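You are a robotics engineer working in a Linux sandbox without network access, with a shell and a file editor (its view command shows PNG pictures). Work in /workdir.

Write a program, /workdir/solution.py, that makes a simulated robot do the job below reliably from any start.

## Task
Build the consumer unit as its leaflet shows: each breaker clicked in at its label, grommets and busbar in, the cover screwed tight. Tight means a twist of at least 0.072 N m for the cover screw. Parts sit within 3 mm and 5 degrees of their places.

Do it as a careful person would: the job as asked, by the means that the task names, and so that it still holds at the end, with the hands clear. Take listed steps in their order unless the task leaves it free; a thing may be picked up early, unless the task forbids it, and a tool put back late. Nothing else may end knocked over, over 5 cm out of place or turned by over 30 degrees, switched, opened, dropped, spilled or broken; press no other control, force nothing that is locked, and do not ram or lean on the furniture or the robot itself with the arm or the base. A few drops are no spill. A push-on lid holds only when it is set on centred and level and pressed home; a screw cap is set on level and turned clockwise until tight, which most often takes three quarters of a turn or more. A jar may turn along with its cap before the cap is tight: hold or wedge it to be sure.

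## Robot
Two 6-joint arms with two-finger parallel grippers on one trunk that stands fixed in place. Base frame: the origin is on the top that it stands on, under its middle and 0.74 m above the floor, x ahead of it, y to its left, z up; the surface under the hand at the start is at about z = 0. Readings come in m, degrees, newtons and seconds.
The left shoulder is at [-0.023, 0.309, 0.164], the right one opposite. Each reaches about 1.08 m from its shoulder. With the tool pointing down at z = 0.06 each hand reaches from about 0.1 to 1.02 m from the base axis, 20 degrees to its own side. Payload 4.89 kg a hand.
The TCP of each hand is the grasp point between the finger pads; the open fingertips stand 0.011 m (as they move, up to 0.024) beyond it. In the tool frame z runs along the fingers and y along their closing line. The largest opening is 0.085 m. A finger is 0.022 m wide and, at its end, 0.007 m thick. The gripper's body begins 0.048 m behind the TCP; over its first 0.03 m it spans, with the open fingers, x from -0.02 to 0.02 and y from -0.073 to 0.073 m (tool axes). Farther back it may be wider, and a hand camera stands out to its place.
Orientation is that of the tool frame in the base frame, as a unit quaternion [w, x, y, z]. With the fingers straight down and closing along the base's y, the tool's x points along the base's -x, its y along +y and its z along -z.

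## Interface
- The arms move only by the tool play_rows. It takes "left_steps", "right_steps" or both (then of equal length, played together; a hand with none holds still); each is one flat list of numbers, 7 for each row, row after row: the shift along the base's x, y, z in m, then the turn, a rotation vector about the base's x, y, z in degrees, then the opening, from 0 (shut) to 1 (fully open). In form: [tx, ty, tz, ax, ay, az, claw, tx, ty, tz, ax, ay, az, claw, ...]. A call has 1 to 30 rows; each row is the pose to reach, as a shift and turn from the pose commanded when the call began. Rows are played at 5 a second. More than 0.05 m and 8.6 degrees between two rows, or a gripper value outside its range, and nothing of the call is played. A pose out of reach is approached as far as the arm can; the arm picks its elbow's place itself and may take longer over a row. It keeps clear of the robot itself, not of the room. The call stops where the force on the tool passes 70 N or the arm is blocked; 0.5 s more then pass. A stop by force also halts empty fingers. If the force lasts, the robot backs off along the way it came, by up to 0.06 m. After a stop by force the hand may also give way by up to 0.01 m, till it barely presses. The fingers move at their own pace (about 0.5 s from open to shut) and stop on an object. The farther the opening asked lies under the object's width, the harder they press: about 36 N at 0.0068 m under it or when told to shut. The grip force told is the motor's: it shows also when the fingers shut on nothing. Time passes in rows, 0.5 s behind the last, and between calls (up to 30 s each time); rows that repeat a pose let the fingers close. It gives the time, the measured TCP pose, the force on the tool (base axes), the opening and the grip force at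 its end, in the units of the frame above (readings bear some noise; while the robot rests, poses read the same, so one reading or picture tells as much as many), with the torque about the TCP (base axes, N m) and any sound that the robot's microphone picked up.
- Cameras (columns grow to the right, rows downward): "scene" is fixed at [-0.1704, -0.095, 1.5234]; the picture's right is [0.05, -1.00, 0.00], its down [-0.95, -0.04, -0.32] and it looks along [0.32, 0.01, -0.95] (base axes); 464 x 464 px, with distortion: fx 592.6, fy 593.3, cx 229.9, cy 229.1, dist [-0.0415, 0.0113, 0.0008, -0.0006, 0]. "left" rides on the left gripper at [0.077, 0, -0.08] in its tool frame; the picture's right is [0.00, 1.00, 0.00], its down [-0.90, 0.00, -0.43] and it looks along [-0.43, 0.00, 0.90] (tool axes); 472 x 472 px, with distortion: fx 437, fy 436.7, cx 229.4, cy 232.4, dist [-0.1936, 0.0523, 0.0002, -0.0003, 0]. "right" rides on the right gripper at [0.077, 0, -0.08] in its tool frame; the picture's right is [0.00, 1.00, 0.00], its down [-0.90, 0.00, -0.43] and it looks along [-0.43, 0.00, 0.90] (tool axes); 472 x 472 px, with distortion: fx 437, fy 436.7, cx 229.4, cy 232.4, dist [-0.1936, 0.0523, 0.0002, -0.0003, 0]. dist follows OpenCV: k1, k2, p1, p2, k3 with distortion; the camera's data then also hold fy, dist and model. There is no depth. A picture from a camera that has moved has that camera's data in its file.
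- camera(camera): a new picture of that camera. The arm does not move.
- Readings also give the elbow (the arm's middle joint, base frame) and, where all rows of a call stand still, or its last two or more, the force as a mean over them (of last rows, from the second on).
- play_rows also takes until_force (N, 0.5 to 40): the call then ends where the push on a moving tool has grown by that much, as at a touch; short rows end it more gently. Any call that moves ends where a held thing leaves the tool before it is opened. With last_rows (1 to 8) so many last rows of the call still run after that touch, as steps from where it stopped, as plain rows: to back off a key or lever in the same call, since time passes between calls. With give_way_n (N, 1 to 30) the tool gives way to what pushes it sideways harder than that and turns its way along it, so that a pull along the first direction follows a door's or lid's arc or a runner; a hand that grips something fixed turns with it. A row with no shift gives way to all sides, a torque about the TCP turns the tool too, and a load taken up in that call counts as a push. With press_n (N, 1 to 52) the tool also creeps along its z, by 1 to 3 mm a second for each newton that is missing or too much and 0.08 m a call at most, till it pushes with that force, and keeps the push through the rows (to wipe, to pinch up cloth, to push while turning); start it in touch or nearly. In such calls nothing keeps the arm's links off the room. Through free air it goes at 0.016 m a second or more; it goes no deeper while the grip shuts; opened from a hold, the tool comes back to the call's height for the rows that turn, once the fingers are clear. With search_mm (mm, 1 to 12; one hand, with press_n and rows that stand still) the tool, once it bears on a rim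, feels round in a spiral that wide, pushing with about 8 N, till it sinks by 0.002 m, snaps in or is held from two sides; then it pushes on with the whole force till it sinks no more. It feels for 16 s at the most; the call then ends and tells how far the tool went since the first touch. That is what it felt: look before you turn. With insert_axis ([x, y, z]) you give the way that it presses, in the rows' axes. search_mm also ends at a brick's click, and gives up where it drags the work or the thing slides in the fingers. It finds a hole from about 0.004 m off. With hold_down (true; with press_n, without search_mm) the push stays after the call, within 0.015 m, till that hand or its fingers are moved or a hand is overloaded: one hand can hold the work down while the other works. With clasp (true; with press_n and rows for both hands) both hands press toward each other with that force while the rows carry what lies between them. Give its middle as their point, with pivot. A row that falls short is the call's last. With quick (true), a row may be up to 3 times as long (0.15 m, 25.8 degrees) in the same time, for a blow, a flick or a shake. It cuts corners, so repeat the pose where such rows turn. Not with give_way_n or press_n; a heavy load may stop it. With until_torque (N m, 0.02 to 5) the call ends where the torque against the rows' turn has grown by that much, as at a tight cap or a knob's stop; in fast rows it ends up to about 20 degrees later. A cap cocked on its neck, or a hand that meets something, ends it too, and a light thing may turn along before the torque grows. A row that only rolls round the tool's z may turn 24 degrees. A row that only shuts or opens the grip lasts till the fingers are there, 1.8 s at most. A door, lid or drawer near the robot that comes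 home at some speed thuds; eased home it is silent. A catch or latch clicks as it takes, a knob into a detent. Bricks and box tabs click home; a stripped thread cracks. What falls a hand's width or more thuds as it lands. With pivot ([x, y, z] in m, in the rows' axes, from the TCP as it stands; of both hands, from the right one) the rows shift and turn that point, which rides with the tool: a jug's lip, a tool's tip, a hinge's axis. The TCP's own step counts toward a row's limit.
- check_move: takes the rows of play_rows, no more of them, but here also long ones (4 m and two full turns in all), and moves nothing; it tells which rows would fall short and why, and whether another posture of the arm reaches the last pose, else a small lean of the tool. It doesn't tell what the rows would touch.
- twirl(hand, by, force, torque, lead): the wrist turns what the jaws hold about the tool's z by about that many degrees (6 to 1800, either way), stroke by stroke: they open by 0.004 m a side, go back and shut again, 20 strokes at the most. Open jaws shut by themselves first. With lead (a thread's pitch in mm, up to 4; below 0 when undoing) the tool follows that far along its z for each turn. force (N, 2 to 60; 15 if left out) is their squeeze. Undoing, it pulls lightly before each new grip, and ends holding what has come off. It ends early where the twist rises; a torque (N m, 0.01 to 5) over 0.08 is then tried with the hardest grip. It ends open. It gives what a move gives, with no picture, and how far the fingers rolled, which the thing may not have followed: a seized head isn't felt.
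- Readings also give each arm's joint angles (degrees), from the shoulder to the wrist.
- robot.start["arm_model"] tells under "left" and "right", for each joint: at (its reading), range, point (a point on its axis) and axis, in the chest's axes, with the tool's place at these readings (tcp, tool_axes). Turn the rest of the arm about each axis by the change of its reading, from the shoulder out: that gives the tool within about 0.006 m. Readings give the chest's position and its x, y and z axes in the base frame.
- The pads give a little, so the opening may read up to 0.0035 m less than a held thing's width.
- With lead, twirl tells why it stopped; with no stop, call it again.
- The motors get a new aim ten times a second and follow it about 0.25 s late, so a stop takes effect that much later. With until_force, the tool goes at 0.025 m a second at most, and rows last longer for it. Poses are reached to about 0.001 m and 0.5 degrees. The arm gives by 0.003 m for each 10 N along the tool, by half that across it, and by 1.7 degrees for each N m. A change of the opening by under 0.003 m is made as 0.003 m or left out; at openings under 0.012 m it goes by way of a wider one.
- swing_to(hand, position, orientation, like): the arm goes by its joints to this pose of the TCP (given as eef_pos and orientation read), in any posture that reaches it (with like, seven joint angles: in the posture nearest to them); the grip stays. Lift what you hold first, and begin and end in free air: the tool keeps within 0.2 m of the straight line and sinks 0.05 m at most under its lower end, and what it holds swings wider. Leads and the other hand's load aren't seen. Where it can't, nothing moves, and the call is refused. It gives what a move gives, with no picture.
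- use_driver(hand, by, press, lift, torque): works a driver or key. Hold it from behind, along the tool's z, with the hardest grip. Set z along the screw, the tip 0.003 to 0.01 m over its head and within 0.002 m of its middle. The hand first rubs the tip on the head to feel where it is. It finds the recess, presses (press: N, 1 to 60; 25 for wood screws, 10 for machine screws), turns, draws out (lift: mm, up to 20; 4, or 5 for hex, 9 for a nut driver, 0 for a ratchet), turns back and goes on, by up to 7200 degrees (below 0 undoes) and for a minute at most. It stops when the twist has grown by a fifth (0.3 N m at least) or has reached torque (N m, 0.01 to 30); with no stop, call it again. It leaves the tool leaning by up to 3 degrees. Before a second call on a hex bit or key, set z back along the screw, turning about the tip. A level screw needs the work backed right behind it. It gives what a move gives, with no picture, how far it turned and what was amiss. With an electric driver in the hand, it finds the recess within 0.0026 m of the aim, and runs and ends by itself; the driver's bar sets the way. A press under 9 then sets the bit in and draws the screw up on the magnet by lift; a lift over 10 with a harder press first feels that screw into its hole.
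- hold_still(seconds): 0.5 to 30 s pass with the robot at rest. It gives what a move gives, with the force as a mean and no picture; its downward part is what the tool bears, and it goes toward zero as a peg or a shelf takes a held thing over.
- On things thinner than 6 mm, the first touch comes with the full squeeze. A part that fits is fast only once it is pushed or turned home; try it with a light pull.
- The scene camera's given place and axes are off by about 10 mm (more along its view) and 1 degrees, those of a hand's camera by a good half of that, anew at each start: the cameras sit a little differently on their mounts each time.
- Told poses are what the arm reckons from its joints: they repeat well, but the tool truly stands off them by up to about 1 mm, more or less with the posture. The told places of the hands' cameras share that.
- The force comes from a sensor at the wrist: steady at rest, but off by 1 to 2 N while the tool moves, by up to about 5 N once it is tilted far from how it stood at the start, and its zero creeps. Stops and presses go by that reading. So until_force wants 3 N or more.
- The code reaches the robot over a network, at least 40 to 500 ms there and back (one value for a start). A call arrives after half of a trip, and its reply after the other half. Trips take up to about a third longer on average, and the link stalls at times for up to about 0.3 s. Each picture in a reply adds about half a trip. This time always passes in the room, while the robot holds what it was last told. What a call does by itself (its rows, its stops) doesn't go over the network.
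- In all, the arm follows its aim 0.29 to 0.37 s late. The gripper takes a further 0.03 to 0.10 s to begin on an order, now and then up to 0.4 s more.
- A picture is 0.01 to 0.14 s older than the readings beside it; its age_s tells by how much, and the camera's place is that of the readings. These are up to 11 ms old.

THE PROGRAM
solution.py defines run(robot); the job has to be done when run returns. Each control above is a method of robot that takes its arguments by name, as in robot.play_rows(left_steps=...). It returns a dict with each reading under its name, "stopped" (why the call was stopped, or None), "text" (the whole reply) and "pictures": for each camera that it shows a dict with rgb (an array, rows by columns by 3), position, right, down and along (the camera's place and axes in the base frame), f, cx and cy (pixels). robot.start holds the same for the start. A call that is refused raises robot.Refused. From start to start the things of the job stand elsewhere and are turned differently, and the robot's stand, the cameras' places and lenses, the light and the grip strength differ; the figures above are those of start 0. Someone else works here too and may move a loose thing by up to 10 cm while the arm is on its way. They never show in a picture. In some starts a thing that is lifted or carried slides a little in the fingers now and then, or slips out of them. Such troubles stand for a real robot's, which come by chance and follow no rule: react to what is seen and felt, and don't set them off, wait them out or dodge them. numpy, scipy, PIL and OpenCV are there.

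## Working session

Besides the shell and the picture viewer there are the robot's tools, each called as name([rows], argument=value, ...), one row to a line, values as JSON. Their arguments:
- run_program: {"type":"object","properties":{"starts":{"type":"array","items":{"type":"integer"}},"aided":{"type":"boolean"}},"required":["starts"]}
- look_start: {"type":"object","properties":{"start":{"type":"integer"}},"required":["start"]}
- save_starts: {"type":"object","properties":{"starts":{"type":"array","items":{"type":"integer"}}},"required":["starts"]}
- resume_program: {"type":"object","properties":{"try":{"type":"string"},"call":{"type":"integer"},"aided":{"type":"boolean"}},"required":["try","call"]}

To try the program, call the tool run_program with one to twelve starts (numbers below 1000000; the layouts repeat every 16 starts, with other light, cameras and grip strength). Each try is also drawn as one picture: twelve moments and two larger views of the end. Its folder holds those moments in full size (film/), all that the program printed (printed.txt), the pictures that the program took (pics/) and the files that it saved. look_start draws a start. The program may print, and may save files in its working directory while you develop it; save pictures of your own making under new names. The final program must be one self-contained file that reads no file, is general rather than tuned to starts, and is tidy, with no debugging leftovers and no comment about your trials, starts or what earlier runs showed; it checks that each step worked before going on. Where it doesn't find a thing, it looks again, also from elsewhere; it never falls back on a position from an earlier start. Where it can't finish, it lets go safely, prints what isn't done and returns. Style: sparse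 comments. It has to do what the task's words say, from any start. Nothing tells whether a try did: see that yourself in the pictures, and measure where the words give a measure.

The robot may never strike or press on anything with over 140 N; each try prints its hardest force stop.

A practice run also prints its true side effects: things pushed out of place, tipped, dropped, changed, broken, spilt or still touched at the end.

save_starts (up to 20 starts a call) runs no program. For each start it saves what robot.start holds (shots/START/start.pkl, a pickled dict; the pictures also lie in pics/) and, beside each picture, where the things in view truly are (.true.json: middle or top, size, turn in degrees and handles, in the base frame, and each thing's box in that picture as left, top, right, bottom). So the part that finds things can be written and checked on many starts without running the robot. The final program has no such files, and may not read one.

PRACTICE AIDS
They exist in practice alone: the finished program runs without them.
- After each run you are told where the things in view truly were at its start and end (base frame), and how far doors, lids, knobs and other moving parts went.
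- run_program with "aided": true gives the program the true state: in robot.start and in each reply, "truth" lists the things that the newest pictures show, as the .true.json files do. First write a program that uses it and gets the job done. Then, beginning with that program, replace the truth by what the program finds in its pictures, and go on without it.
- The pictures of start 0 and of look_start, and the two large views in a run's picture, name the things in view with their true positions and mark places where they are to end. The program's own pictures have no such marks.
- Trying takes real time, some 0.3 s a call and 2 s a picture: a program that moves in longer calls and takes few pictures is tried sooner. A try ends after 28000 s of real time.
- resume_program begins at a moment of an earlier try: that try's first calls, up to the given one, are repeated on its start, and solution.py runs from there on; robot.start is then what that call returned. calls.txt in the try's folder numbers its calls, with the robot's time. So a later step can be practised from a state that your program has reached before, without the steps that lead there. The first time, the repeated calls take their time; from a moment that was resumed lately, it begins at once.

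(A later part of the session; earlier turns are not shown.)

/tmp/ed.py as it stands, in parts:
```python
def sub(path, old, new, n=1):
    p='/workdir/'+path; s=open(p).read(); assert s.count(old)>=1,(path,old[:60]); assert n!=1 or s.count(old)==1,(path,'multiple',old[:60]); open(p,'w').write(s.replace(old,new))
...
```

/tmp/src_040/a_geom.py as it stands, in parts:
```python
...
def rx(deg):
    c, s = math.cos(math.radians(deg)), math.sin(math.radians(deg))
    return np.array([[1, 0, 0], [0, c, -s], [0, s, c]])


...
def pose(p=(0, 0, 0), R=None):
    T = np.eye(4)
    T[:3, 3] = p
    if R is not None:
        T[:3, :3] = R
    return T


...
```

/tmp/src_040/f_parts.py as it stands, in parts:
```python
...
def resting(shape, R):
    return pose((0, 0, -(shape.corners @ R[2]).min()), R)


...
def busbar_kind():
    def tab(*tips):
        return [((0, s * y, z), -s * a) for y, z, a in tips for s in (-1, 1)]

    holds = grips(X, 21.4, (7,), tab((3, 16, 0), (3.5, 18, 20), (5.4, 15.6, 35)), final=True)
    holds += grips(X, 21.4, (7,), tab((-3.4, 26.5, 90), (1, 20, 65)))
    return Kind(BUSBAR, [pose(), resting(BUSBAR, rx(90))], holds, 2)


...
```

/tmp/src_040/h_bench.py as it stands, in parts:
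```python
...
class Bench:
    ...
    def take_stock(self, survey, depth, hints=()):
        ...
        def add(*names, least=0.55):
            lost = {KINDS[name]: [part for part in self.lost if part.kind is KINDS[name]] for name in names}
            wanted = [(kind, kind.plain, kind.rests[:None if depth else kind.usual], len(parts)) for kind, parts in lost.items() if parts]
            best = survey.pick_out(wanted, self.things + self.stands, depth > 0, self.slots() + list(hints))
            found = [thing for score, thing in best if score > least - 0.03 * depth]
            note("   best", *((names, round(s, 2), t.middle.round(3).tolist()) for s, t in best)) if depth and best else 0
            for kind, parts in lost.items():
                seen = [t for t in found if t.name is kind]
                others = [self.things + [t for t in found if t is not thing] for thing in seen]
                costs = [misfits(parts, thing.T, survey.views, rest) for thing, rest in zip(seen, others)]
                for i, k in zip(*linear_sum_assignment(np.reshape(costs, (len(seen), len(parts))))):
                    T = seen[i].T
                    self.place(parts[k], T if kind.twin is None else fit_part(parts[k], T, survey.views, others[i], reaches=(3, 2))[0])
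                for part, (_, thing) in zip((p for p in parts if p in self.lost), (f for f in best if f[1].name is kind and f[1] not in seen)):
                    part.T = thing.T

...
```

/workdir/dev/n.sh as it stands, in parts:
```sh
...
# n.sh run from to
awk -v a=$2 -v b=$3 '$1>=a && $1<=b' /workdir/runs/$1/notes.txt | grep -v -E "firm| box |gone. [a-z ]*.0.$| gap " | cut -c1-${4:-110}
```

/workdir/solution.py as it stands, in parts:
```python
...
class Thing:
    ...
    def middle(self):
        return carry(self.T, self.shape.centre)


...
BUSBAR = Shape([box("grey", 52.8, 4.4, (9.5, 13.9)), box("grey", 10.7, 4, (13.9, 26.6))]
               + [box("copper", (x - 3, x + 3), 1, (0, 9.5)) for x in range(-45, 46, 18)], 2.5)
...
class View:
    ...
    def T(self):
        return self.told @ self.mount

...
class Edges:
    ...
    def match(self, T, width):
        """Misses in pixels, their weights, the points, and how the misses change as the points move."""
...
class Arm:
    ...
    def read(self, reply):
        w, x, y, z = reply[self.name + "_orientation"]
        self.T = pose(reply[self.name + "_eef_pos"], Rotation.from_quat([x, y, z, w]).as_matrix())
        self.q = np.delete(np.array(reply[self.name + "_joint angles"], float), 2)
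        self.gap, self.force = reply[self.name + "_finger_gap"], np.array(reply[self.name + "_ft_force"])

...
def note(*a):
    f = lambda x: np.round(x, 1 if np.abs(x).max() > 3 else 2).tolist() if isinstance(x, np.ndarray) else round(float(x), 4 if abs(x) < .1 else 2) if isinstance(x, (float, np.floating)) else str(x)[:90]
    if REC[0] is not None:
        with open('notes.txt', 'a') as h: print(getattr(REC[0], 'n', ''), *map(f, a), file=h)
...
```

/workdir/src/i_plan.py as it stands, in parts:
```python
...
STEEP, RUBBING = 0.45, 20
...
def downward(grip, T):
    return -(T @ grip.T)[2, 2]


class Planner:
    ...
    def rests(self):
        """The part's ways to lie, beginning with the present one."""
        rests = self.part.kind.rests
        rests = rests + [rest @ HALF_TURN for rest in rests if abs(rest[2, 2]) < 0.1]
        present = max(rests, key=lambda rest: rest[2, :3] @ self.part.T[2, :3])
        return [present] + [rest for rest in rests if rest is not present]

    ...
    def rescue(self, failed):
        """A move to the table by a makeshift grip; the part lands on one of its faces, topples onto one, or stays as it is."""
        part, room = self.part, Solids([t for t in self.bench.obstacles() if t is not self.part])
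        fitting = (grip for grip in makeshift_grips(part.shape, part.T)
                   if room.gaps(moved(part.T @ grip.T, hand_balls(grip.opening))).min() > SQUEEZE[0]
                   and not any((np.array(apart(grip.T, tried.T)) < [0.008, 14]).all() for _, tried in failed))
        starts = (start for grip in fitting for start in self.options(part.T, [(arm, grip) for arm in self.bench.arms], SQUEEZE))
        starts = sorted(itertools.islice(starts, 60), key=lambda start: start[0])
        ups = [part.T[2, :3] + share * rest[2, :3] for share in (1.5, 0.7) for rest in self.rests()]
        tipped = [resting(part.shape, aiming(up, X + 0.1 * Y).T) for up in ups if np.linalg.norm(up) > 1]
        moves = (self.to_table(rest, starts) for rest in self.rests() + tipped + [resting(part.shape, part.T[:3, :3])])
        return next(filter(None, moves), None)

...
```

```bash
cd /workdir; dev/n.sh 041_start85 0 999 130 | grep -v locate; cat src/e_find.py src/e_screw.py
```

```text
324 == 12 busbar 0 0
324 plan busbar right True 0.76 1.0
327 TROUBLE the busbar has moved
334    best (('grommet', 'busbar'), np.float64(0.53), [0.12, -0.137, 0.014])
334 search 3 [] [0.12, -0.14, 0.01] [0.0, -0.0, 1.0]
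334 plan busbar right True 0.74 1.0
338 TROUBLE something is in the way of the busbar
345    best (('grommet', 'busbar'), np.float64(0.49), [0.08, -0.138, 0.016])
345 search 3 ['busbar'] [0.08, -0.14, 0.02] [-0.0, -0.14, 0.99]
352    best (('grommet', 'busbar'), np.float64(0.58), [0.081, -0.139, 0.014])
352 search 6 [] [0.08, -0.14, 0.01] [-0.01, 0.02, -1.0]
352 plan busbar right False 5.56 0.96
357 down [-0.35, 1.18, 0.51] 0.62
362 in hand 0.7 [-0.25, 0.56, 0.11] [-0.09, -0.75, 0.07]
364 set [0.45, 0.34, 0.75]
372    best (('grommet', 'busbar'), np.float64(0.7), [0.118, -0.138, 0.004])
372 search 3 [] [0.12, -0.14, 0.0] [0.0, 1.0, 0.0]
372 plan busbar right True 4.18 0.58
377 down [-0.37, -0.72, -1.39] 0.33
379 TROUBLE the busbar slipped
386    best (('grommet', 'busbar'), np.float64(0.67), [0.114, -0.141, 0.004])
386 search 3 [] [0.11, -0.14, 0.0] [-0.0, 1.0, -0.0]
386 plan busbar right False 6.63 1.0
391 down [0.21, -0.08, -0.47] 0.45
396 in hand 0.6 [-2.9, 0.8, 15.8] [-0.1, -26.8, -0.0]
398 set [0.2, 0.1, 11.3]
406    best (('grommet', 'busbar'), np.float64(0.64), [0.121, -0.14, 0.004])
406 search 3 [] [0.12, -0.14, 0.0] [0.0, 1.0, -0.0]
406 plan busbar right False -0.83 1.0
411 down [0.61, 0.1, -0.41] 0.33
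415 in hand 0.59 [-0.51, 1.49, 0.8] [-0.17, -1.82, 0.34]
417 set [0.34, -0.35, 0.0]
419 plan busbar right True 4.0 0.57
424 down [0.77, -0.28, 0.25] 0.29
428 in hand 0.68 [0.47, 0.62, 1.1] [-0.3, -5.2, 0.1]
430 touch [-0.21, -0.04, -0.51] [-1.7, 1.0, 0.1]
432 press [-0.31, -0.14, -2.61] [-1.9, 0.9, 4.8] 
435 seated 0.69 161.8 [0.21, -1.58, -0.69] 2.88
435 == DONE 1318 167 49 201


# ---------------------------------------------------------------- searching the table

CELL, BINS = 0.002, 12


def unveiled(view, things):
    """Which pixels show none of these things."""
    coarse = view.size // 4 + 1
    rays, eye = view.rays(np.indices(coarse).reshape(2, -1).T * 4.0), view.T[:3, 3]
    ground = eye + rays * (eye[2] / np.maximum(-rays[:, 2:], 0.1))
    free = in_sight(eye, ground, things).reshape(coarse)
    free = cv2.erode(free.astype(np.uint8), np.ones((3, 3), np.uint8))
    u, v = ((np.arange(n) + 2) // 4 for n in view.size)
    return free[np.ix_(u.clip(0, coarse[0] - 1), v.clip(0, coarse[1] - 1))].T > 0


def edge_rays(view, free):
    """The picture's edge points as pairs of rays, a step apart along the edge, and their strengths."""
    gx, gy = (cv2.Sobel(view.rgb, cv2.CV_32F, *d) / 8 for d in ((1, 0), (0, 1)))
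    xx, yy, xy = (gx * gx).sum(2), (gy * gy).sum(2), (gx * gy).sum(2)
    size = np.sqrt(xx + yy)
    v, u = np.nonzero((size > 1.5 * view.grain) & free)
    angle = np.arctan2(2 * xy[v, u], (xx - yy)[v, u]) / 2
    uv, normal = np.c_[u, v].astype(float), np.c_[np.cos(angle), np.sin(angle)]
    a, c = (ndimage.map_coordinates(size, (uv + s * normal).T[::-1], order=1) for s in (-1, 1))
    b = size[v, u]
    peak = (b >= a) & (b > c) & ((uv > 1) & (uv < view.size - 2)).all(1)
    uv = (uv + normal * (0.5 * (a - c) / np.where(peak, a - 2 * b + c, -1))[:, None])[peak]
    strength = (b ** 2 / (b ** 2 + (3 * view.grain) ** 2))[peak]
    return view.rays(uv), view.rays(uv + normal[peak, ::-1] * [-1, 1]), strength


class Survey:
    """Edges of many pictures, laid on level planes: at their own height they agree."""

    def __init__(self, views, low, high):
        self.views, self.low = views, np.array(low, float)
        self.size = np.ceil((np.array(high) - low) / CELL).astype(int)
        self.free = [unveiled(v, v.hides) for v in views]
        self.forget([])

    def forget(self, known):
        """Leaves out the edges that these things account for."""
        self.bare = [free & unveiled(v, known) for v, free in zip(self.views, self.free)]
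        self.rays, self.levels = [edge_rays(v, bare) for v, bare in zip(self.views, self.bare)], {}

    def grid(self, every, z):
        coarse = self.size // every + 1
        return np.c_[self.low + np.indices(coarse).reshape(2, -1).T * every * CELL, np.full(coarse.prod(), z)], coarse

    def spread_out(self, values, coarse, every):
        warp = np.array([[every, 0, 0], [0, every, 0]], float)
        return cv2.warpAffine(values.reshape(coarse).astype(np.float32), warp, tuple(map(int, self.size[::-1])),
                              borderMode=cv2.BORDER_REPLICATE)

    def cover(self, z):
        """How many pictures show each cell of this level."""
        (grid, coarse), count = self.grid(6, z), 0
        for view, free in zip(self.views, self.free):
            uv = view.project(grid)
            u, v = np.clip(uv, 0, view.size - 1).astype(int).T
            count = count + (free[v, u] & ((uv > 1) & (uv < view.size - 2)).all(1))
        return self.spread_out(count, coarse, 6)

    def level(self, z):
        z = round(z / 0.003) * 0.003
        if z not in self.levels:
            total = np.zeros((*self.size, BINS), np.float32)
            for view, (a, b, strength) in zip(self.views, self.rays):
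                eye = view.T[:3, 3]
                p, q = (eye[:2] + r[:, :2] * ((z - eye[2]) / np.minimum(r[:, 2], -1e-3))[:, None] for r in (a, b))
                cell = np.round((p - self.low) / CELL).astype(int)
                keep = ((cell >= 0) & (cell < self.size)).all(1) & (a[:, 2] < -0.4)
                if not keep.any():
                    continue
                bins = np.arctan2(*(q - p)[keep].T[::-1]) / np.pi * BINS
                first = cell[keep].min(0)
                i, j = (cell[keep] - first).T
                marks = np.zeros((i.max() + 1, j.max() + 1, BINS), np.float32)
                for k in (np.floor(bins), np.ceil(bins)):
                    np.maximum.at(marks, (i, j, k.astype(int) % BINS), strength[keep])
                marks = cv2.addWeighted(marks, 1 / 3, cv2.dilate(marks, np.ones((3, 3), np.uint8)), 2 / 3, 0)
                total[first[0]:first[0] + len(marks), first[1]:first[1] + marks.shape[1]] += marks
            total = np.ascontiguousarray(total.transpose(2, 0, 1)) / (np.maximum(self.cover(z), 1) + 0.7)
            self.levels[z] = (100 * np.clip(total - cv2.blur(total.mean(0), (9, 9)), 0, 1)).astype(np.uint8)
        return self.levels[z]

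    def sweep(self, shape, rest, most, span=180, taken=()):
        """The likeliest poses of a shape that rests like this, with their shares of matching edges."""
        centre = carry(rest, shape.centre) * [1, 1, 0]
        points, tangents = shape.outline(carry(inv(rest), centre + Z))
        P, along = carry(rest, points) - centre, tangents @ rest[:3, :3].T
        eyes = [carry(inv(rest), centre + rz(a) @ [0.3, 0, 1]) for a in range(45, 360, 90)]
        open_sky = sum(shape.cast(eye, points - eye)[0] > 1 - 0.8 * MM for eye in eyes)
        keep = np.flatnonzero((np.abs(along[:, 2]) < 0.9) & (open_sky >= 3) & (P[:, 2] < 0.085))
        keep = keep[np.unique(np.linspace(0, len(keep) - 1, 70).astype(int))]
        P, along = P[keep], along[keep]
        radius = np.hypot(P[:, 0], P[:, 1]).max()
        size = np.ptp(P, axis=0)
        slim = [1.1 * size[0], 0] if size[0] > 1.5 * size[1] and size[1] < 0.03 else None
        pad, (n, m) = int(radius / CELL) + 2, self.size
        maps = {z: np.pad(self.level(z), ((0, 0), (pad, pad), (pad, pad))) for z in set(P[:, 2].round(3))}
        best, yaws = np.zeros((n, m), np.uint16), np.zeros((n, m), np.float32)
        for yaw in np.linspace(-span, span, math.ceil(2 * span / min(10, math.degrees(0.004 / radius))) + 1):
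            cells = np.round((P @ rz(yaw).T)[:, :2] / CELL).astype(int) + pad
            bins = np.round((np.arctan2(along[:, 1], along[:, 0]) + math.radians(yaw)) / np.pi * BINS).astype(int)
            total = np.zeros((n, m), np.uint16)
            for z, k, (i, j) in zip(P[:, 2].round(3), bins % BINS, cells):
                total += maps[z][k, i:i + n, j:j + m]
            if slim:
                step = np.round(rz(yaw)[:2, :2] @ slim / CELL).astype(int)
                total = cv2.subtract(total, (np.roll(total, step, (0, 1)) + np.roll(total, -step, (0, 1))) // 3)
            yaws[total > best] = yaw
            best = np.maximum(best, total)
        for thing in taken:
            self.fill(best, carry(thing.T, thing.shape.corners), 0)
        found = []
        for _ in range(most):
            i, j = np.unravel_index(best.argmax(), best.shape)
            place = pose([*(self.low + CELL * np.array([i, j])), 0], rz(yaws[i, j]))
            found.append((best[i, j] / 100 / len(P), place @ pose(-centre) @ rest))
            cv2.circle(best, (int(j), int(i)), 5, 0, -1)
        return found

    def pick_out(self, wanted, known, tilted, hints):
        """The things that show best, with their scores; wanted holds (name, shape, rests, how many), hints (name, pose)."""
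        found, best = [], []
        for name, shape, rests, count in wanted:
            guesses = [T for rest in rests for _, T in self.sweep(shape, rest, count + 2, taken=known)]
            for T in guesses:
                T, score, seen = fit(shape, T, self.views, reaches=(5, 3, 2, 2), others=known)
                found.append((score * (seen > 25), count, Thing(name, shape, T)))
                hints = hints + [(name, T)] * bool(tilted and score > 0.3)
            for T in (T for hinted, T in hints if hinted is name):
                T, score, seen = fit(shape, T, self.views, TILTED if tilted else ON_TABLE, reaches=(8, 6, 4, 3, 2, 2), others=known)
                found.append(((score - 0.05 * tilted) * (seen > 25) * is_borne(shape, T, known), count, Thing(name, shape, T)))
        found = [(score - 0.5 * max(0, off_colour(t.shape, t.T, self.views, known) - 0.3), count, t) for score, count, t in found if score > 0.3]
        for score, count, thing in sorted(found, key=lambda f: -f[0]):
            fresh = not any(t.shape is thing.shape and np.linalg.norm(t.middle - thing.middle) < 0.008 for t in known)
            if fresh and sum(t.name is thing.name for _, t in best) < count and not overlaps(thing, [t for _, t in best]):
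                best.append((score, thing))
        return best

    def specks(self, most):
        """Small, lone, glinting spots on the bare table, the plainest first."""
        grid, coarse = self.grid(1, 0.003)
        total, count = np.zeros((2, *coarse), np.float32)
        for view, bare in zip(self.views, self.bare):
            light = np.log(view.rgb.mean(2) + 8)
            busy = cv2.GaussianBlur(np.abs(light - cv2.GaussianBlur(light, (0, 0), 2.5)), (0, 0), 1.5)
            uv = view.project(grid).reshape(*coarse, 2).astype(np.float32)
            shown = cv2.remap(bare.astype(np.float32), uv, None, cv2.INTER_NEAREST)
            total += shown * np.sqrt(cv2.remap(busy, uv, None, cv2.INTER_LINEAR))
            count += shown
        busy = (total / (count + 0.1)) ** 2
        ring = np.abs(np.hypot(*np.indices((21, 21)) - 10) - 8.5) < 1.5
        lone = cv2.GaussianBlur(busy, (0, 0), 2) - 0.6 * cv2.dilate(busy, ring.astype(np.uint8))
        lone[cv2.erode(count, np.ones((3, 3), np.uint8)) < 1] = 0
        found = []
        for _ in range(most):
            i, j = np.unravel_index(lone.argmax(), lone.shape)
            found.append((float(lone[i, j]), np.array([*(self.low + CELL * np.array([i, j])), 0.003])))
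            cv2.circle(lone, (int(j), int(i)), 7, 0, -1)
        return found

    def fill(self, chart, points, value):
        cells = np.round((points[:, :2] - self.low) / CELL).astype(np.int32)[:, ::-1]
        cv2.fillConvexPoly(chart, cv2.convexHull(np.ascontiguousarray(cells)), value)

    def foreign(self, things):
        """Blocks around the coloured patches of the table that no known thing accounts for."""
        grid, coarse = self.grid(3, 0.01)
        seen, coloured = np.zeros((2, len(grid)))
        for view in self.views:
            free = view.sees(grid, things)
            if free.sum() > 100:
                colours = np.log(view.sample(view.project(grid[free]))[:, 0] + 8)
                hues = colours[:, [0, 2]] - colours[:, [1]]
                seen[free] += 1
                coloured[free] += np.linalg.norm(hues - np.median(hues, 0), axis=1) > 0.2
        mask = (self.spread_out(coloured > 0.7 * seen, coarse, 3) > 0.5).astype(np.uint8)
        mask = cv2.morphologyEx(mask, cv2.MORPH_OPEN, np.ones((7, 7), np.uint8))
        blocks = []
        for outline in cv2.findContours(mask, cv2.RETR_EXTERNAL, cv2.CHAIN_APPROX_SIMPLE)[0]:
            middle, size, yaw = cv2.minAreaRect(np.ascontiguousarray(outline[..., ::-1]))
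            a, b = np.array(size) * CELL / 2 / MM
            if min(a, b) > 16:
                shape = Shape([box("wood", a + 3, b + 3, (0, 25)), box("wood", a - 15, b - 15, (0, 85))], 1000)
                blocks.append(Thing("foreign", shape, pose([*(self.low + CELL * np.array(middle)), 0], rz(yaw))))
        return blocks


ROUGH = spread((20, 20, 10), (0.8, 0.8, 5))


def spot_box(view, around, reach, rest, span):
    """Where one picture, taken at its word, has the box."""
    guesses = Survey([view], around[:2] - reach - 0.15, around[:2] + reach + 0.15).sweep(BASE, rest, 3, span)
    fits = [fit(BASE, T @ turn(rz(a)), [view], ROUGH, reaches=(8, 6, 4, 3, 2, 2)) for _, T in guesses for a in (0, 180)]
    return max(fits, key=lambda f: f[1] * f[2] ** 0.3)


def calibrate(mount, T, views):
    """Fits the box and the hand camera's true place together; mount is changed in place."""
    mount[:] = np.eye(4)
    pinned = []
    for view in views:
        place, score, _ = spot_box(view, T[:3, 3], 0.02, turn(rz(heading(T[:3, 0]))), 2)
        if score > 0.5:
            pinned.append((place, Edges(BASE, place, view).pin(place)))
    if len(pinned) < 3:
        return T, 0.0
    yaw = heading(sum(place[:3, 0] for place, _ in pinned))
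    pinned = [e for place, e in pinned if place[:3, 0] @ rz(yaw)[:, 0] > 0]
    T = T0 = pose(T[:3, 3] * [1, 1, 0], rz(yaw))
    x, sigma = np.zeros(12), np.r_[spread((30, 30, 0.5), (0.2, 0.2, 10)), spread((5, 5, 9), (0.6, 0.6, 0.6))]
    for reach in (100, 20, 4, 3, 2):
        seen = pinned if reach > 10 else [Edges(BASE, T, v).search(T, reach) for v in views]
        for width in (0.8, 0.55, 0.4):
            H, b = np.diag(sigma ** -2.0), -x / sigma ** 2
            for e in seen:
                miss, w, P, slope = e.match(T, width * reach)
                J = np.c_[twist_rows(P, slope, T[:3, 3], np.eye(3)),
                          -twist_rows(P, slope, e.view.T[:3, 3], e.view.told[:3, :3])]
                H += J.T @ (J * w[:, None])
                b += J.T @ (miss * w)
            x = x + np.linalg.solve(H, b)
            T, mount[:] = nudge(T0, x[:6], T0[:3, 3], np.eye(3)), pose(x[6:9], from_rotvec(x[9:]))
    return T, sorted(e.match(T, 1.6)[1].sum() / max(e.weight.sum(), 1) for e in seen)[1]


# ---------------------------------------------------------------- seeing screws

def screw_outline(T, eye):
    """Points around a screw's silhouette, and the way out at each."""
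    sight = unit(carry(inv(T), eye))
    side = unit(np.cross(Z, sight))
    front = np.cross(side, Z) * np.sign(sight[2])
    marks = [(s * r * side + z * Z, s * side) for r, low, high in ((2.25, -13.6, 0), (4.3, 0, 3.8))
             for z in np.arange(low + 0.5, high) for s in (-1, 1)]
    for r, z, way, hidden in ((1.95, -13.8, -1, 0), (3.8, 3.8, 1, 0), (4.3, 0, -1, 2.75)):
        for t in np.arange(0.4 - r, r, 0.9):
            if abs(t) >= hidden:
                d = math.sqrt(r * r - t * t)
                marks.append((t * side - way * d * front + z * Z, t * abs(sight[2]) * side + way * max(d, 0.2 * r) * Z))
    points, out = np.array(marks).transpose(1, 0, 2)
    return carry(T, points * MM), unit(out) @ T[:3, :3].T


def match_screw(poses, shifts, views, others=()):
    """Of these poses and shifts, the one with the best outline, glints within and calm without; and its score."""
    scores, middle = np.zeros((len(poses), len(shifts))), carry(poses[0], SCREW.centre)
    for view in views:
        light = np.log(view.rgb.mean(2) + 12)
        busy = cv2.GaussianBlur(np.abs(light - cv2.GaussianBlur(light, (0, 0), 1.5)), (0, 0), 0.8)
        chart = np.dstack([cv2.Sobel(light, -1, 1, 0) / 8, cv2.Sobel(light, -1, 0, 1) / 8, busy / (busy + 0.015)])
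        slide = (view.project(middle + shifts) - view.project(middle))[:, None]
        scale = view.f[0] * MM / np.linalg.norm(middle - view.T[:3, 3])
        for row, T in zip(scores, poses):
            points, out = screw_outline(T, view.T[:3, 3])
            shown, uv = view.sees(points, others), view.project(points)
            if shown.sum() >= 12:
                uv, out = uv[shown], unit(view.project(points + 1e-4 * out) - uv)[shown]
                on, within, without = (cv2.remap(chart, np.float32(uv + mm * scale * out + slide), None, cv2.INTER_LINEAR)
                                       for mm in (0, -1.2, 1.8))
                step = np.abs((on[..., :2] * out).sum(-1))
                row += (step / (step + 0.04) + 0.5 * (within[..., 2] - without[..., 2])).sum(1) / (0.3 * len(shown) + 0.7 * len(uv))
    i, k = np.unravel_index(scores.argmax(), scores.shape)
    return pose(shifts[k]) @ poses[i], scores[i, k] / len(views)


def lattice(reach, step):
    ticks = np.arange(-reach, reach + step / 2, step) * MM
    return np.array([(x, y, 0) for x in ticks for y in ticks])


SCREW_LYING = pose((0, 0, 0.0041), ry(79.5))


def lying_screw(near, views, others, reach, yaw=None):
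    """The pose and the score of a screw that lies within reach (mm) of a point, on the table or on the cover."""
    def turned(point, headings):
        rest = shift(z=LID_Z * (near[2] > 0.08)) @ pose(-carry(SCREW_LYING, SCREW.centre) * [1, 1, 0]) @ SCREW_LYING
        return [pose(point * [1, 1, 0], rz(a)) @ rest for a in headings]

    T, _ = match_screw(turned(near, range(0, 360, 8) if yaw is None else [yaw]), lattice(reach, 0.6), views, others)
    yaws = heading(T[:3, 2]) + np.arange(-9, 10, 1.5) if yaw is None else [yaw]
    return match_screw(turned(carry(T, SCREW.centre), yaws), lattice(1, 0.2), views, others)


def glint_on_cover(T, views):
    """The place of a glinting, untinted thing on the open parts of the cover of the box at T, if there is one."""
    x, y = np.mgrid[-112:113, -71:72]
    grid, charts = carry(T, np.dstack([x * MM, y * MM, np.full(x.shape, LID_Z + 0.002)])), []
    blank = (((np.abs(x) > 93) | (np.abs(y) > 44)) & (np.hypot(np.abs(x) - HOLES[1] / MM, y) > 8)
             & ((y > -47) | (np.abs(x + 78) > -0.6 * (y + 42))))
    for view in views:
        light = np.log(view.sample(view.project(grid)) + 8)
        tint = light[..., 0] - light[..., 2]
        busy = np.abs(light - cv2.GaussianBlur(light, (0, 0), 2))[..., 0] * (tint < np.median(tint) + 0.2)
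        charts.append(cv2.GaussianBlur(busy * blank, (0, 0), 3))
    chart = np.median(charts, 0)
    note("dark", chart.max(), x.ravel()[chart.argmax()], y.ravel()[chart.argmax()])
    return grid[chart == chart.max()][:int(chart.max() > 0.05)]
```

```bash
cd /workdir; cat > /tmp/e.py <<'E'
exec(open('/tmp/ed.py').read())
P,F='src/i_plan.py','src/f_parts.py'
sub(F,'[pose(), resting(BUSBAR, rx(90))], holds, 2)','[resting(BUSBAR, rx(a)) for a in (0, 90, 180)], holds, 2)')
sub(P,'''        ups = [part.T[2, :3] + share * rest[2, :3] for share in (1.5, 0.7) for rest in self.rests()]
''','''        rests = [rest for rest in self.rests() if any(downward(grip, rest) > STEEP for grip in part.kind.grips)]
        ups = [part.T[2, :3] + share * rest[2, :3] for share in (1.5, 0.7) for rest in rests]
''')
sub(P,'for rest in self.rests() + tipped +','for rest in rests + tipped +')
sub('src/h_bench.py','''            note("   best", *((names, round(s, 2), t.middle.round(3).tolist()) for s, t in best)) if depth and best else 0
''','''            note("   best", *((names, round(s, 2), t.middle.round(3).tolist()) for s, t in best if depth))
''')
E
python3 /tmp/e.py
cat > dev/final.py <<'E'
# builds the final solution.py: src without the note() lines
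import glob,re,ast,sys
text=''.join(open(f).read() for f in sorted(glob.glob('/workdir/src/*.py')))
text=''.join(l for l in text.splitlines(True) if not re.match(r'\s*note\(',l))
ast.parse(text); assert 'note(' not in text
out=sys.argv[1] if sys.argv[1:] else '/workdir/solution.py'
open(out,'w').write(text); print(len(text.splitlines()),'lines; longest',max(map(len,text.splitlines())))
tree=ast.parse(text)
names=[n.id for n in ast.walk(tree) if isinstance(n,ast.Name) and isinstance(n.ctx,ast.Load)]+[n.attr for n in ast.walk(tree) if isinstance(n,ast.Attribute) and isinstance(n.ctx,ast.Load)]
for n in ast.walk(tree):
    if isinstance(n,(ast.FunctionDef,ast.ClassDef)) and n.name not in names and not n.name.startswith('__'): print('unused def',n.name)
    if isinstance(n,ast.Attribute) and isinstance(n.ctx,ast.Store) and n.attr not in names: print('unused attr',n.attr)
    if isinstance(n,ast.alias) and (n.asname or n.name) not in names: print('unused import',n.name)
    if isinstance(n,ast.FunctionDef):
        loads={m.id for m in ast.walk(n) if isinstance(m,ast.Name) and isinstance(m.ctx,ast.Load)}
        for m in ast.walk(n):
            if isinstance(m,ast.Name) and isinstance(m.ctx,ast.Store) and m.id not in loads and m.id!='_': print('unused var',n.name,m.id)
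            if isinstance(m,ast.arg) and m.arg not in loads and m.arg not in('self','_'): print('unused arg',n.name,m.arg)
for n in tree.body:
    if isinstance(n,ast.Assign):
        for m in ast.walk(n):
            if isinstance(m,ast.Name) and isinstance(m.ctx,ast.Store) and m.id not in names and m.id!='_': print('unused global',m.id)
E
python3 dev/final.py /tmp/final.py; sed -n 1,30p src/a_geom.py; grep -n 'best' dev/n.sh; sed -i 's/firm| box |/firm|best.?$| box |/' dev/n.sh; cat dev/sum.sh; dev/mk.sh
```

```text
2368 lines; longest 145
unused var match_screw row
unused var match_screw row
unused def run
import contextlib
import functools
import itertools
import math

import cv2
import numpy as np
from scipy import ndimage
from scipy.optimize import linear_sum_assignment
from scipy.spatial.transform import Rotation

MM = 0.001
X, Y, Z = np.eye(3)
DOWN = np.diag([-1.0, 1.0, -1.0])
HANDS = ("left", "right")


# ---------------------------------------------------------------- geometry

def rx(deg):
    c, s = math.cos(math.radians(deg)), math.sin(math.radians(deg))
    return np.array([[1, 0, 0], [0, c, -s], [0, s, c]])


def ry(deg):
    c, s = math.cos(math.radians(deg)), math.sin(math.radians(deg))
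    return np.array([[c, 0, s], [0, 1, 0], [-s, 0, c]])


def rz(deg):
#!/bin/bash
# sum.sh NNN : troubles and ends of a batch
for d in /workdir/runs/$1_start*; do echo "--- ${d##*/}: $(tail -1 $d/notes.txt | cut -c1-120)"; grep -E "DROP|TROUBLE|again|search|gone. .*,.*,|fast| on |CRASH|FAILED" $d/notes.txt | cut -c1-120 | head -${2:-14}; done
```

run_program(starts=[88,89,90,91,92,93,94,99], aided=true)

```text
start 88: the program ran to its end; ended at 1207 s after 469 calls; force stops 0; side effects: none; picture: runs/042_start88/film.png
truly, at the start (base frame, m): comb busbar middle [0.142, 0.056, 0.005], turned -109.0 degrees; cable grommet middle [0.034, 0.186, 0.015], turned -106.0 degrees; cable grommet middle [0.067, 0.109, 0.015], turned 120.0 degrees; cable grommet middle [0.139, 0.123, 0.015], turned -154.0 degrees; consumer unit cover middle [0.376, 0.305, 0.013], turned -92.0 degrees; main switch middle [0.214, -0.086, 0.018], turned -108.0 degrees; earth leakage breaker middle [0.208, -0.171, 0.018], turned 128.0 degrees; oven breaker middle [0.203, -0.263, 0.041], turned -91.0 degrees; hob breaker middle [0.411, -0.154, 0.041], turned -85.0 degrees; socket breaker middle [0.294, -0.364, 0.041], turned -66.0 degrees; fan breaker middle [0.233, -0.223, 0.041], turned -98.0 degrees; lighting breaker middle [0.389, -0.23, 0.041], turned -78.0 degrees; electric cross screwdriver middle [0.515, -0.219, 0.159], turned -91.0 degrees; way bar (green end pushed in: it drives in; red: o middle [0.51, -0.219, 0.108], slid to 0.005 (shut -0.005, open 0.005); electric cross screwdriver shaft middle [0.516, -0.219, 0.055], turned to 0.0 degrees (shut 0.0, open 360.0); consumer unit leaflet middle [0.603, 0.146, 0.133], turned -95.0 degrees
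truly, at the end (base frame, m): cable grommet middle [0.429, -0.025, 0.067], turned -90.0 degrees; cable grommet middle [0.429, 0.095, 0.067], turned 90.0 degrees; cable grommet middle [0.429, 0.035, 0.067], turned -91.0 degrees; consumer unit cover middle [0.355, 0.035, 0.09], turned -90.0 degrees; main switch middle [0.355, 0.107, 0.058], turned -90.0 degrees; earth leakage breaker middle [0.355, 0.071, 0.058], turned -90.0 degrees; oven breaker middle [0.355, 0.044, 0.058], turned -90.0 degrees; hob breaker middle [0.355, 0.026, 0.058], turned -90.0 degrees; socket breaker middle [0.355, 0.008, 0.058], turned -90.0 degrees; fan breaker middle [0.355, -0.01, 0.058], turned -90.0 degrees; lighting breaker middle [0.355, -0.028, 0.058], turned -90.0 degrees; blanking piece middle [0.355, -0.046, 0.053], turned 90.0 degrees; cover screw middle [0.355, -0.069, 0.081], turned 155.0 degrees; cover screw middle [0.355, 0.139, 0.081], turned -35.0 degrees
truly, parts that move: way bar (green end pushed in: it drives in; red: o slides from -5 (shut) to 5 (open) mm: 5 at the start, 5 to 5 on the way, 5 at the end; electric cross screwdriver shaft turns from 0 (shut) to 360 (open) degrees: 0 at the start, 0 to 0 on the way, 0 at the end

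start 89: the program ran to its end; ended at 1308 s after 484 calls; force stops 0; side effects: none; picture: runs/042_start89/film.png
truly, at the start (base frame, m): comb busbar middle [0.182, -0.067, 0.005], turned 8.0 degrees; cable grommet middle [0.073, 0.223, 0.015], turned -156.0 degrees; cable grommet middle [0.128, 0.14, 0.015], turned -91.0 degrees; cable grommet middle [0.175, 0.071, 0.015], turned -124.0 degrees; consumer unit cover middle [0.378, 0.325, 0.013], turned -85.0 degrees; main switch middle [0.295, -0.41, 0.018], turned 44.0 degrees; earth leakage breaker middle [0.158, -0.141, 0.018], turned -133.0 degrees; oven breaker middle [0.144, -0.228, 0.041], turned -75.0 degrees; hob breaker middle [0.299, -0.155, 0.041], turned -84.0 degrees; socket breaker middle [0.348, -0.307, 0.041], turned -100.0 degrees; fan breaker middle [0.267, -0.227, 0.041], turned -111.0 degrees; lighting breaker middle [0.387, -0.253, 0.041], turned -68.0 degrees; blanking piece middle [0.189, -0.3, 0.036], turned -96.0 degrees; electric cross screwdriver middle [0.508, -0.229, 0.159], turned -71.0 degrees; consumer unit leaflet middle [0.602, 0.105, 0.133], turned -88.0 degrees; way bar (green end pushed in: it drives in; red: o middle [0.503, -0.231, 0.108], slid to 0.005 (shut -0.005, open 0.005)
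truly, at the end (base frame, m): cable grommet middle [0.429, -0.024, 0.067], turned -90.0 degrees; cable grommet middle [0.428, 0.095, 0.067], turned -89.0 degrees; cable grommet middle [0.429, 0.036, 0.067], turned -90.0 degrees; consumer unit cover middle [0.355, 0.035, 0.09], turned -90.0 degrees; main switch middle [0.355, 0.107, 0.058], turned -90.0 degrees; earth leakage breaker middle [0.355, 0.071, 0.058], turned -90.0 degrees; oven breaker middle [0.355, 0.044, 0.058], turned -90.0 degrees; hob breaker middle [0.355, 0.026, 0.058], turned -90.0 degrees; socket breaker middle [0.355, 0.008, 0.058], turned -90.0 degrees; fan breaker middle [0.355, -0.01, 0.058], turned -90.0 degrees; lighting breaker middle [0.355, -0.028, 0.058], turned -90.0 degrees; blanking piece middle [0.355, -0.046, 0.053], turned 90.0 degrees; cover screw middle [0.355, -0.069, 0.081], turned 178.0 degrees; cover screw middle [0.355, 0.139, 0.081], turned -39.0 degrees
truly, parts that move: way bar (green end pushed in: it drives in; red: o slides from -5 (shut) to 5 (open) mm: 5 at the start, 5 to 5 on the way, 5 at the end; electric cross screwdriver shaft turns from 0 (shut) to 360 (open) degrees: 0 at the start, 0 to 0 on the way, 0 at the end

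start 90: the program ran to its end; ended at 1263 s after 474 calls; force stops 0; side effects: none; picture: runs/042_start90/film.png
truly, at the start (base frame, m): comb busbar middle [0.16, -0.05, 0.014], turned 83.0 degrees; cable grommet middle [0.12, 0.23, 0.015], turned 90.0 degrees; cable grommet middle [0.11, 0.147, 0.015], turned 113.0 degrees; cable grommet middle [0.247, 0.092, 0.015], turned -47.0 degrees; consumer unit cover middle [0.341, 0.286, 0.013], turned -90.0 degrees; main switch middle [0.09, -0.161, 0.018], turned -116.0 degrees; earth leakage breaker middle [0.252, -0.164, 0.041], turned -163.0 degrees; hob breaker middle [0.387, -0.206, 0.041], turned -110.0 degrees; socket breaker middle [0.396, -0.415, 0.041], turned -59.0 degrees; fan breaker middle [0.342, -0.299, 0.041], turned -92.0 degrees; lighting breaker middle [0.266, -0.253, 0.041], turned -101.0 degrees; blanking piece middle [0.266, -0.397, 0.036], turned -78.0 degrees; electric cross screwdriver middle [0.482, -0.29, 0.159], turned -84.0 degrees; consumer unit leaflet middle [0.561, 0.027, 0.133], turned -89.0 degrees; electric cross screwdriver shaft middle [0.483, -0.29, 0.055], turned to 0.0 degrees (shut 0.0, open 360.0); tool block middle [0.483, -0.29, 0.035], turned -84.0 degrees
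truly, at the end (base frame, m): consumer unit cover middle [0.355, -0.015, 0.09], turned -90.0 degrees; main switch middle [0.355, 0.057, 0.058], turned -90.0 degrees; earth leakage breaker middle [0.355, 0.021, 0.058], turned -90.0 degrees; oven breaker middle [0.355, -0.006, 0.058], turned -90.0 degrees; hob breaker middle [0.355, -0.024, 0.058], turned -90.0 degrees; socket breaker middle [0.355, -0.042, 0.058], turned -90.0 degrees; fan breaker middle [0.355, -0.06, 0.058], turned -90.0 degrees; lighting breaker middle [0.355, -0.078, 0.058], turned -89.0 degrees; blanking piece middle [0.355, -0.096, 0.053], turned 90.0 degrees; cover screw middle [0.355, -0.119, 0.081], turned 96.0 degrees
truly, parts that move: electric cross screwdriver shaft turns from 0 (shut) to 360 (open) degrees: 0 at the start, -4631.9 to 0 on the way, -4631.9 at the end; way bar (green end pushed in: it drives in; red: o slides from -5 (shut) to 5 (open) mm: 5 at the start, 5 to 5 on the way, 5 at the end

start 91: the program ran to its end; ended at 828 s after 235 calls; force stops 0; side effects: none; picture: runs/042_start91/film.png
truly, at the start (base frame, m): comb busbar middle [0.094, -0.014, 0.014], turned -74.0 degrees; cable grommet middle [0.047, 0.107, 0.015], turned 104.0 degrees; cable grommet middle [0.147, 0.28, 0.015], turned 123.0 degrees; cable grommet middle [0.147, 0.209, 0.015], turned -80.0 degrees; consumer unit cover middle [0.362, 0.267, 0.013], turned -96.0 degrees; main switch middle [0.482, -0.426, 0.018], turned 27.0 degrees; earth leakage breaker middle [0.142, -0.157, 0.018], turned 19.0 degrees; oven breaker middle [0.306, -0.311, 0.041], turned -82.0 degrees; socket breaker middle [0.328, -0.422, 0.041], turned -95.0 degrees; lighting breaker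 middle [0.392, -0.271, 0.041], turned -89.0 degrees; consumer unit leaflet middle [0.61, 0.075, 0.133], turned -93.0 degrees; electric cross screwdriver middle [0.491, -0.283, 0.159], turned -101.0 degrees; tool block middle [0.492, -0.283, 0.035], turned -101.0 degrees; box leaflet middle [0.831, -0.19, 0.133], turned 90.0 degrees
truly, at the end (base frame, m): comb busbar middle [0.094, -0.014, 0.014], turned -74.0 degrees; cable grommet middle [0.31, 0.081, 0.027], turned -180.0 degrees; cable grommet middle [0.147, 0.28, 0.015], turned 123.0 degrees; cable grommet middle [0.147, 0.209, 0.015], turned -80.0 degrees; consumer unit cover middle [0.362, 0.267, 0.013], turned -96.0 degrees; main switch middle [0.482, -0.426, 0.018], turned 27.0 degrees; earth leakage breaker middle [0.142, -0.157, 0.018], turned 19.0 degrees; oven breaker middle [0.306, -0.311, 0.041], turned -82.0 degrees; hob breaker middle [0.361, -0.208, 0.041], turned -70.0 degrees; socket breaker middle [0.328, -0.422, 0.041], turned -95.0 degrees; fan breaker middle [0.186, -0.273, 0.041], turned -108.0 degrees; blanking piece middle [0.186, -0.333, 0.036], turned -109.0 degrees; cover screw middle [0.237, 0.284, 0.004], turned -153.0 degrees
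truly, parts that move: way bar (green end pushed in: it drives in; red: o slides from -5 (shut) to 5 (open) mm: 5 at the start, 5 to 5 on the way, 5 at the end; electric cross screwdriver shaft turns from 0 (shut) to 360 (open) degrees: 0 at the start, 0 to 0 on the way, 0 at the end
FAILED grommet 1 no hand can get at the grommet

start 92: the program ran to its end; ended at 1169 s after 455 calls; force stops 0; side effects: none; picture: runs/042_start92/film.png
truly, at the start (base frame, m): comb busbar middle [0.129, -0.042, 0.014], turned -33.0 degrees; cable grommet middle [0.097, 0.177, 0.015], turned -2.0 degrees; cable grommet middle [0.175, 0.155, 0.015], turned -164.0 degrees; cable grommet middle [0.102, 0.025, 0.015], turned -148.0 degrees; consumer unit cover middle [0.374, 0.295, 0.013], turned -108.0 degrees; main switch middle [0.359, -0.318, 0.041], turned -87.0 degrees; earth leakage breaker middle [0.15, -0.212, 0.018], turned 172.0 degrees; oven breaker middle [0.183, -0.326, 0.041], turned -97.0 degrees; hob breaker middle [0.369, -0.203, 0.041], turned -87.0 degrees; socket breaker middle [0.355, -0.419, 0.041], turned -91.0 degrees; fan breaker middle [0.253, -0.274, 0.041], turned -96.0 degrees; lighting breaker middle [0.422, -0.264, 0.041], turned -89.0 degrees; blanking piece middle [0.336, -0.382, 0.036], turned -90.0 degrees; consumer unit leaflet middle [0.603, 0.121, 0.133], turned -91.0 degrees; electric cross screwdriver middle [0.523, -0.306, 0.159], turned -94.0 degrees; way bar (green end pushed in: it drives in; red: o middle [0.518, -0.306, 0.108], slid to 0.005 (shut -0.005, open 0.005)
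truly, at the end (base frame, m): consumer unit cover middle [0.355, -0.015, 0.09], turned -90.0 degrees; main switch middle [0.355, 0.057, 0.058], turned -90.0 degrees; earth leakage breaker middle [0.355, 0.021, 0.058], turned -90.0 degrees; oven breaker middle [0.355, -0.006, 0.058], turned -90.0 degrees; hob breaker middle [0.355, -0.024, 0.058], turned -90.0 degrees; socket breaker middle [0.355, -0.042, 0.058], turned -90.0 degrees; fan breaker middle [0.355, -0.06, 0.058], turned -90.0 degrees; lighting breaker middle [0.355, -0.078, 0.058], turned -90.0 degrees; blanking piece middle [0.355, -0.096, 0.053], turned -90.0 degrees; cover screw middle [0.355, -0.119, 0.081], turned 21.0 degrees
truly, parts that move: way bar (green end pushed in: it drives in; red: o slides from -5 (shut) to 5 (open) mm: 5 at the start, 5 to 5 on the way, 5 at the end; electric cross screwdriver shaft turns from 0 (shut) to 360 (open) degrees: 0 at the start, -4595.9 to 0 on the way, -4595.9 at the end

start 93: the program ran to its end; ended at 1542 s after 565 calls; force stops 0; side effects: none; picture: runs/042_start93/film.png
truly, at the start (base frame, m): comb busbar middle [0.21, -0.021, 0.021], turned -90.0 degrees; cable grommet middle [0.052, 0.154, 0.015], turned -49.0 degrees; cable grommet middle [0.292, 0.17, 0.015], turned 26.0 degrees; cable grommet middle [0.21, 0.1, 0.023], turned -90.0 degrees; consumer unit cover middle [0.415, 0.359, 0.013], turned 7.0 degrees; main switch middle [0.283, -0.449, 0.018], turned -133.0 degrees; earth leakage breaker middle [0.151, -0.184, 0.018], turned -108.0 degrees; oven breaker middle [0.228, -0.316, 0.041], turned -82.0 degrees; hob breaker middle [0.257, -0.184, 0.041], turned -102.0 degrees; socket breaker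 middle [0.353, -0.312, 0.041], turned -103.0 degrees; fan breaker middle [0.258, -0.228, 0.041], turned -89.0 degrees; lighting breaker middle [0.359, -0.204, 0.041], turned -96.0 degrees; cover screw middle [0.093, 0.243, 0.004], turned -157.0 degrees; electric cross screwdriver middle [0.49, -0.275, 0.159], turned -123.0 degrees; consumer unit leaflet middle [0.614, 0.015, 0.133], turned -90.0 degrees; way bar (green end pushed in: it drives in; red: o middle [0.486, -0.273, 0.108], slid to 0.005 (shut -0.005, open 0.005)
truly, at the end (base frame, m): cable grommet middle [0.429, 0.045, 0.067], turned -90.0 degrees; cable grommet middle [0.429, -0.015, 0.067], turned 90.0 degrees; cable grommet middle [0.429, -0.075, 0.067], turned -90.0 degrees; consumer unit cover middle [0.356, -0.015, 0.09], turned -90.0 degrees; main switch middle [0.355, 0.057, 0.058], turned -90.0 degrees; earth leakage breaker middle [0.355, 0.021, 0.058], turned -90.0 degrees; oven breaker middle [0.355, -0.006, 0.058], turned -90.0 degrees; hob breaker middle [0.355, -0.024, 0.058], turned -90.0 degrees; socket breaker middle [0.355, -0.042, 0.058], turned -90.0 degrees; fan breaker middle [0.355, -0.06, 0.058], turned -90.0 degrees; lighting breaker middle [0.355, -0.078, 0.058], turned -90.0 degrees; blanking piece middle [0.355, -0.096, 0.053], turned 90.0 degrees; cover screw middle [0.355, -0.119, 0.081], turned -168.0 degrees; cover screw middle [0.355, 0.089, 0.081], turned -9.0 degrees
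truly, parts that move: way bar (green end pushed in: it drives in; red: o slides from -5 (shut) to 5 (open) mm: 5 at the start, 5 to 5 on the way, 5 at the end; electric cross screwdriver shaft turns from 0 (shut) to 360 (open) degrees: 0 at the start, 0 to 0 on the way, 0 at the end

start 94: the program ran to its end; ended at 35 s after 1 calls; force stops 0; side effects: none; picture: runs/042_start94/film.png
truly, at the start (base frame, m): comb busbar middle [0.125, -0.204, 0.014], turned 132.0 degrees; cable grommet middle [0.118, -0.012, 0.015], turned -158.0 degrees; cable grommet middle [0.176, -0.111, 0.015], turned -113.0 degrees; cable grommet middle [0.06, -0.169, 0.015], turned -105.0 degrees; consumer unit cover middle [0.378, 0.077, 0.013], turned 113.0 degrees; main switch middle [0.414, -0.521, 0.041], turned -89.0 degrees; earth leakage breaker middle [0.216, -0.383, 0.018], turned 176.0 degrees; oven breaker middle [0.203, -0.524, 0.041], turned -82.0 degrees; hob breaker middle [0.438, -0.411, 0.041], turned -84.0 degrees; socket breaker middle [0.388, -0.582, 0.041], turned -112.0 degrees; fan breaker middle [0.221, -0.465, 0.041], turned -93.0 degrees; lighting breaker middle [0.362, -0.46, 0.041], turned -96.0 degrees; blanking piece middle [0.246, -0.582, 0.036], turned -92.0 degrees; cover screw middle [0.093, 0.116, 0.003], turned 71.0 degrees; cover screw middle [0.054, 0.085, 0.004], turned 177.0 degrees; consumer unit leaflet middle [0.612, -0.16, 0.133], turned -89.0 degrees
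truly, at the end (base frame, m): comb busbar middle [0.125, -0.204, 0.014], turned 132.0 degrees; cable grommet middle [0.118, -0.012, 0.015], turned -158.0 degrees; cable grommet middle [0.06, -0.169, 0.015], turned -105.0 degrees; consumer unit cover middle [0.378, 0.077, 0.013], turned 113.0 degrees; main switch middle [0.414, -0.521, 0.041], turned -89.0 degrees; earth leakage breaker middle [0.216, -0.383, 0.018], turned 176.0 degrees; oven breaker middle [0.203, -0.524, 0.041], turned -82.0 degrees; socket breaker middle [0.388, -0.582, 0.041], turned -112.0 degrees; fan breaker middle [0.221, -0.465, 0.041], turned -93.0 degrees; lighting breaker middle [0.362, -0.46, 0.041], turned -96.0 degrees; blanking piece middle [0.246, -0.582, 0.036], turned -92.0 degrees; cover screw middle [0.093, 0.116, 0.003], turned 71.0 degrees; cover screw middle [0.054, 0.085, 0.004], turned 177.0 degrees
FAILED finding the parts the box is nowhere to be seen

start 99: the program ran to its end; ended at 1394 s after 508 calls; force stops 0; side effects: none; picture: runs/042_start99/film.png
truly, at the start (base frame, m): comb busbar middle [0.106, 0.051, 0.014], turned 134.0 degrees; cable grommet middle [0.262, 0.238, 0.015], turned 82.0 degrees; cable grommet middle [0.102, 0.137, 0.015], turned -57.0 degrees; cable grommet middle [0.246, 0.083, 0.015], turned 167.0 degrees; consumer unit cover middle [0.362, 0.369, 0.013], turned -89.0 degrees; main switch middle [0.228, -0.436, 0.018], turned -102.0 degrees; earth leakage breaker middle [0.135, -0.06, 0.018], turned 73.0 degrees; oven breaker middle [0.2, -0.15, 0.041], turned -107.0 degrees; hob breaker middle [0.369, -0.144, 0.041], turned -95.0 degrees; socket breaker middle [0.413, -0.27, 0.041], turned -114.0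 degrees; fan breaker middle [0.229, -0.235, 0.041], turned -69.0 degrees; lighting breaker middle [0.332, -0.192, 0.041], turned -98.0 degrees; blanking piece middle [0.347, -0.354, 0.036], turned -69.0 degrees; electric cross screwdriver middle [0.532, -0.261, 0.159], turned -65.0 degrees; way bar (green end pushed in: it drives in; red: o middle [0.528, -0.263, 0.108], slid to 0.005 (shut -0.005, open 0.005); electric cross screwdriver shaft middle [0.532, -0.26, 0.055], turned to 0.0 degrees (shut 0.0, open 360.0)
truly, at the end (base frame, m): cable grommet middle [0.429, 0.095, 0.067], turned 90.0 degrees; cable grommet middle [0.429, 0.035, 0.067], turned -90.0 degrees; cable grommet middle [0.429, -0.025, 0.067], turned 90.0 degrees; consumer unit cover middle [0.355, 0.035, 0.09], turned -90.0 degrees; main switch middle [0.355, 0.107, 0.058], turned -90.0 degrees; earth leakage breaker middle [0.355, 0.071, 0.058], turned -90.0 degrees; oven breaker middle [0.355, 0.044, 0.058], turned -90.0 degrees; hob breaker middle [0.355, 0.026, 0.058], turned -90.0 degrees; socket breaker middle [0.355, 0.008, 0.058], turned -90.0 degrees; fan breaker middle [0.355, -0.01, 0.058], turned -90.0 degrees; lighting breaker middle [0.355, -0.028, 0.058], turned -90.0 degrees; blanking piece middle [0.355, -0.046, 0.053], turned 90.0 degrees; cover screw middle [0.355, 0.139, 0.081], turned -62.0 degrees; cover screw middle [0.355, -0.069, 0.081], turned 146.0 degrees
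truly, parts that move: way bar (green end pushed in: it drives in; red: o slides from -5 (shut) to 5 (open) mm: 5 at the start, 5 to 5 on the way, 5 at the end; electric cross screwdriver shaft turns from 0 (shut) to 360 (open) degrees: 0 at the start, 0 to 0 on the way, 0 at the end
```

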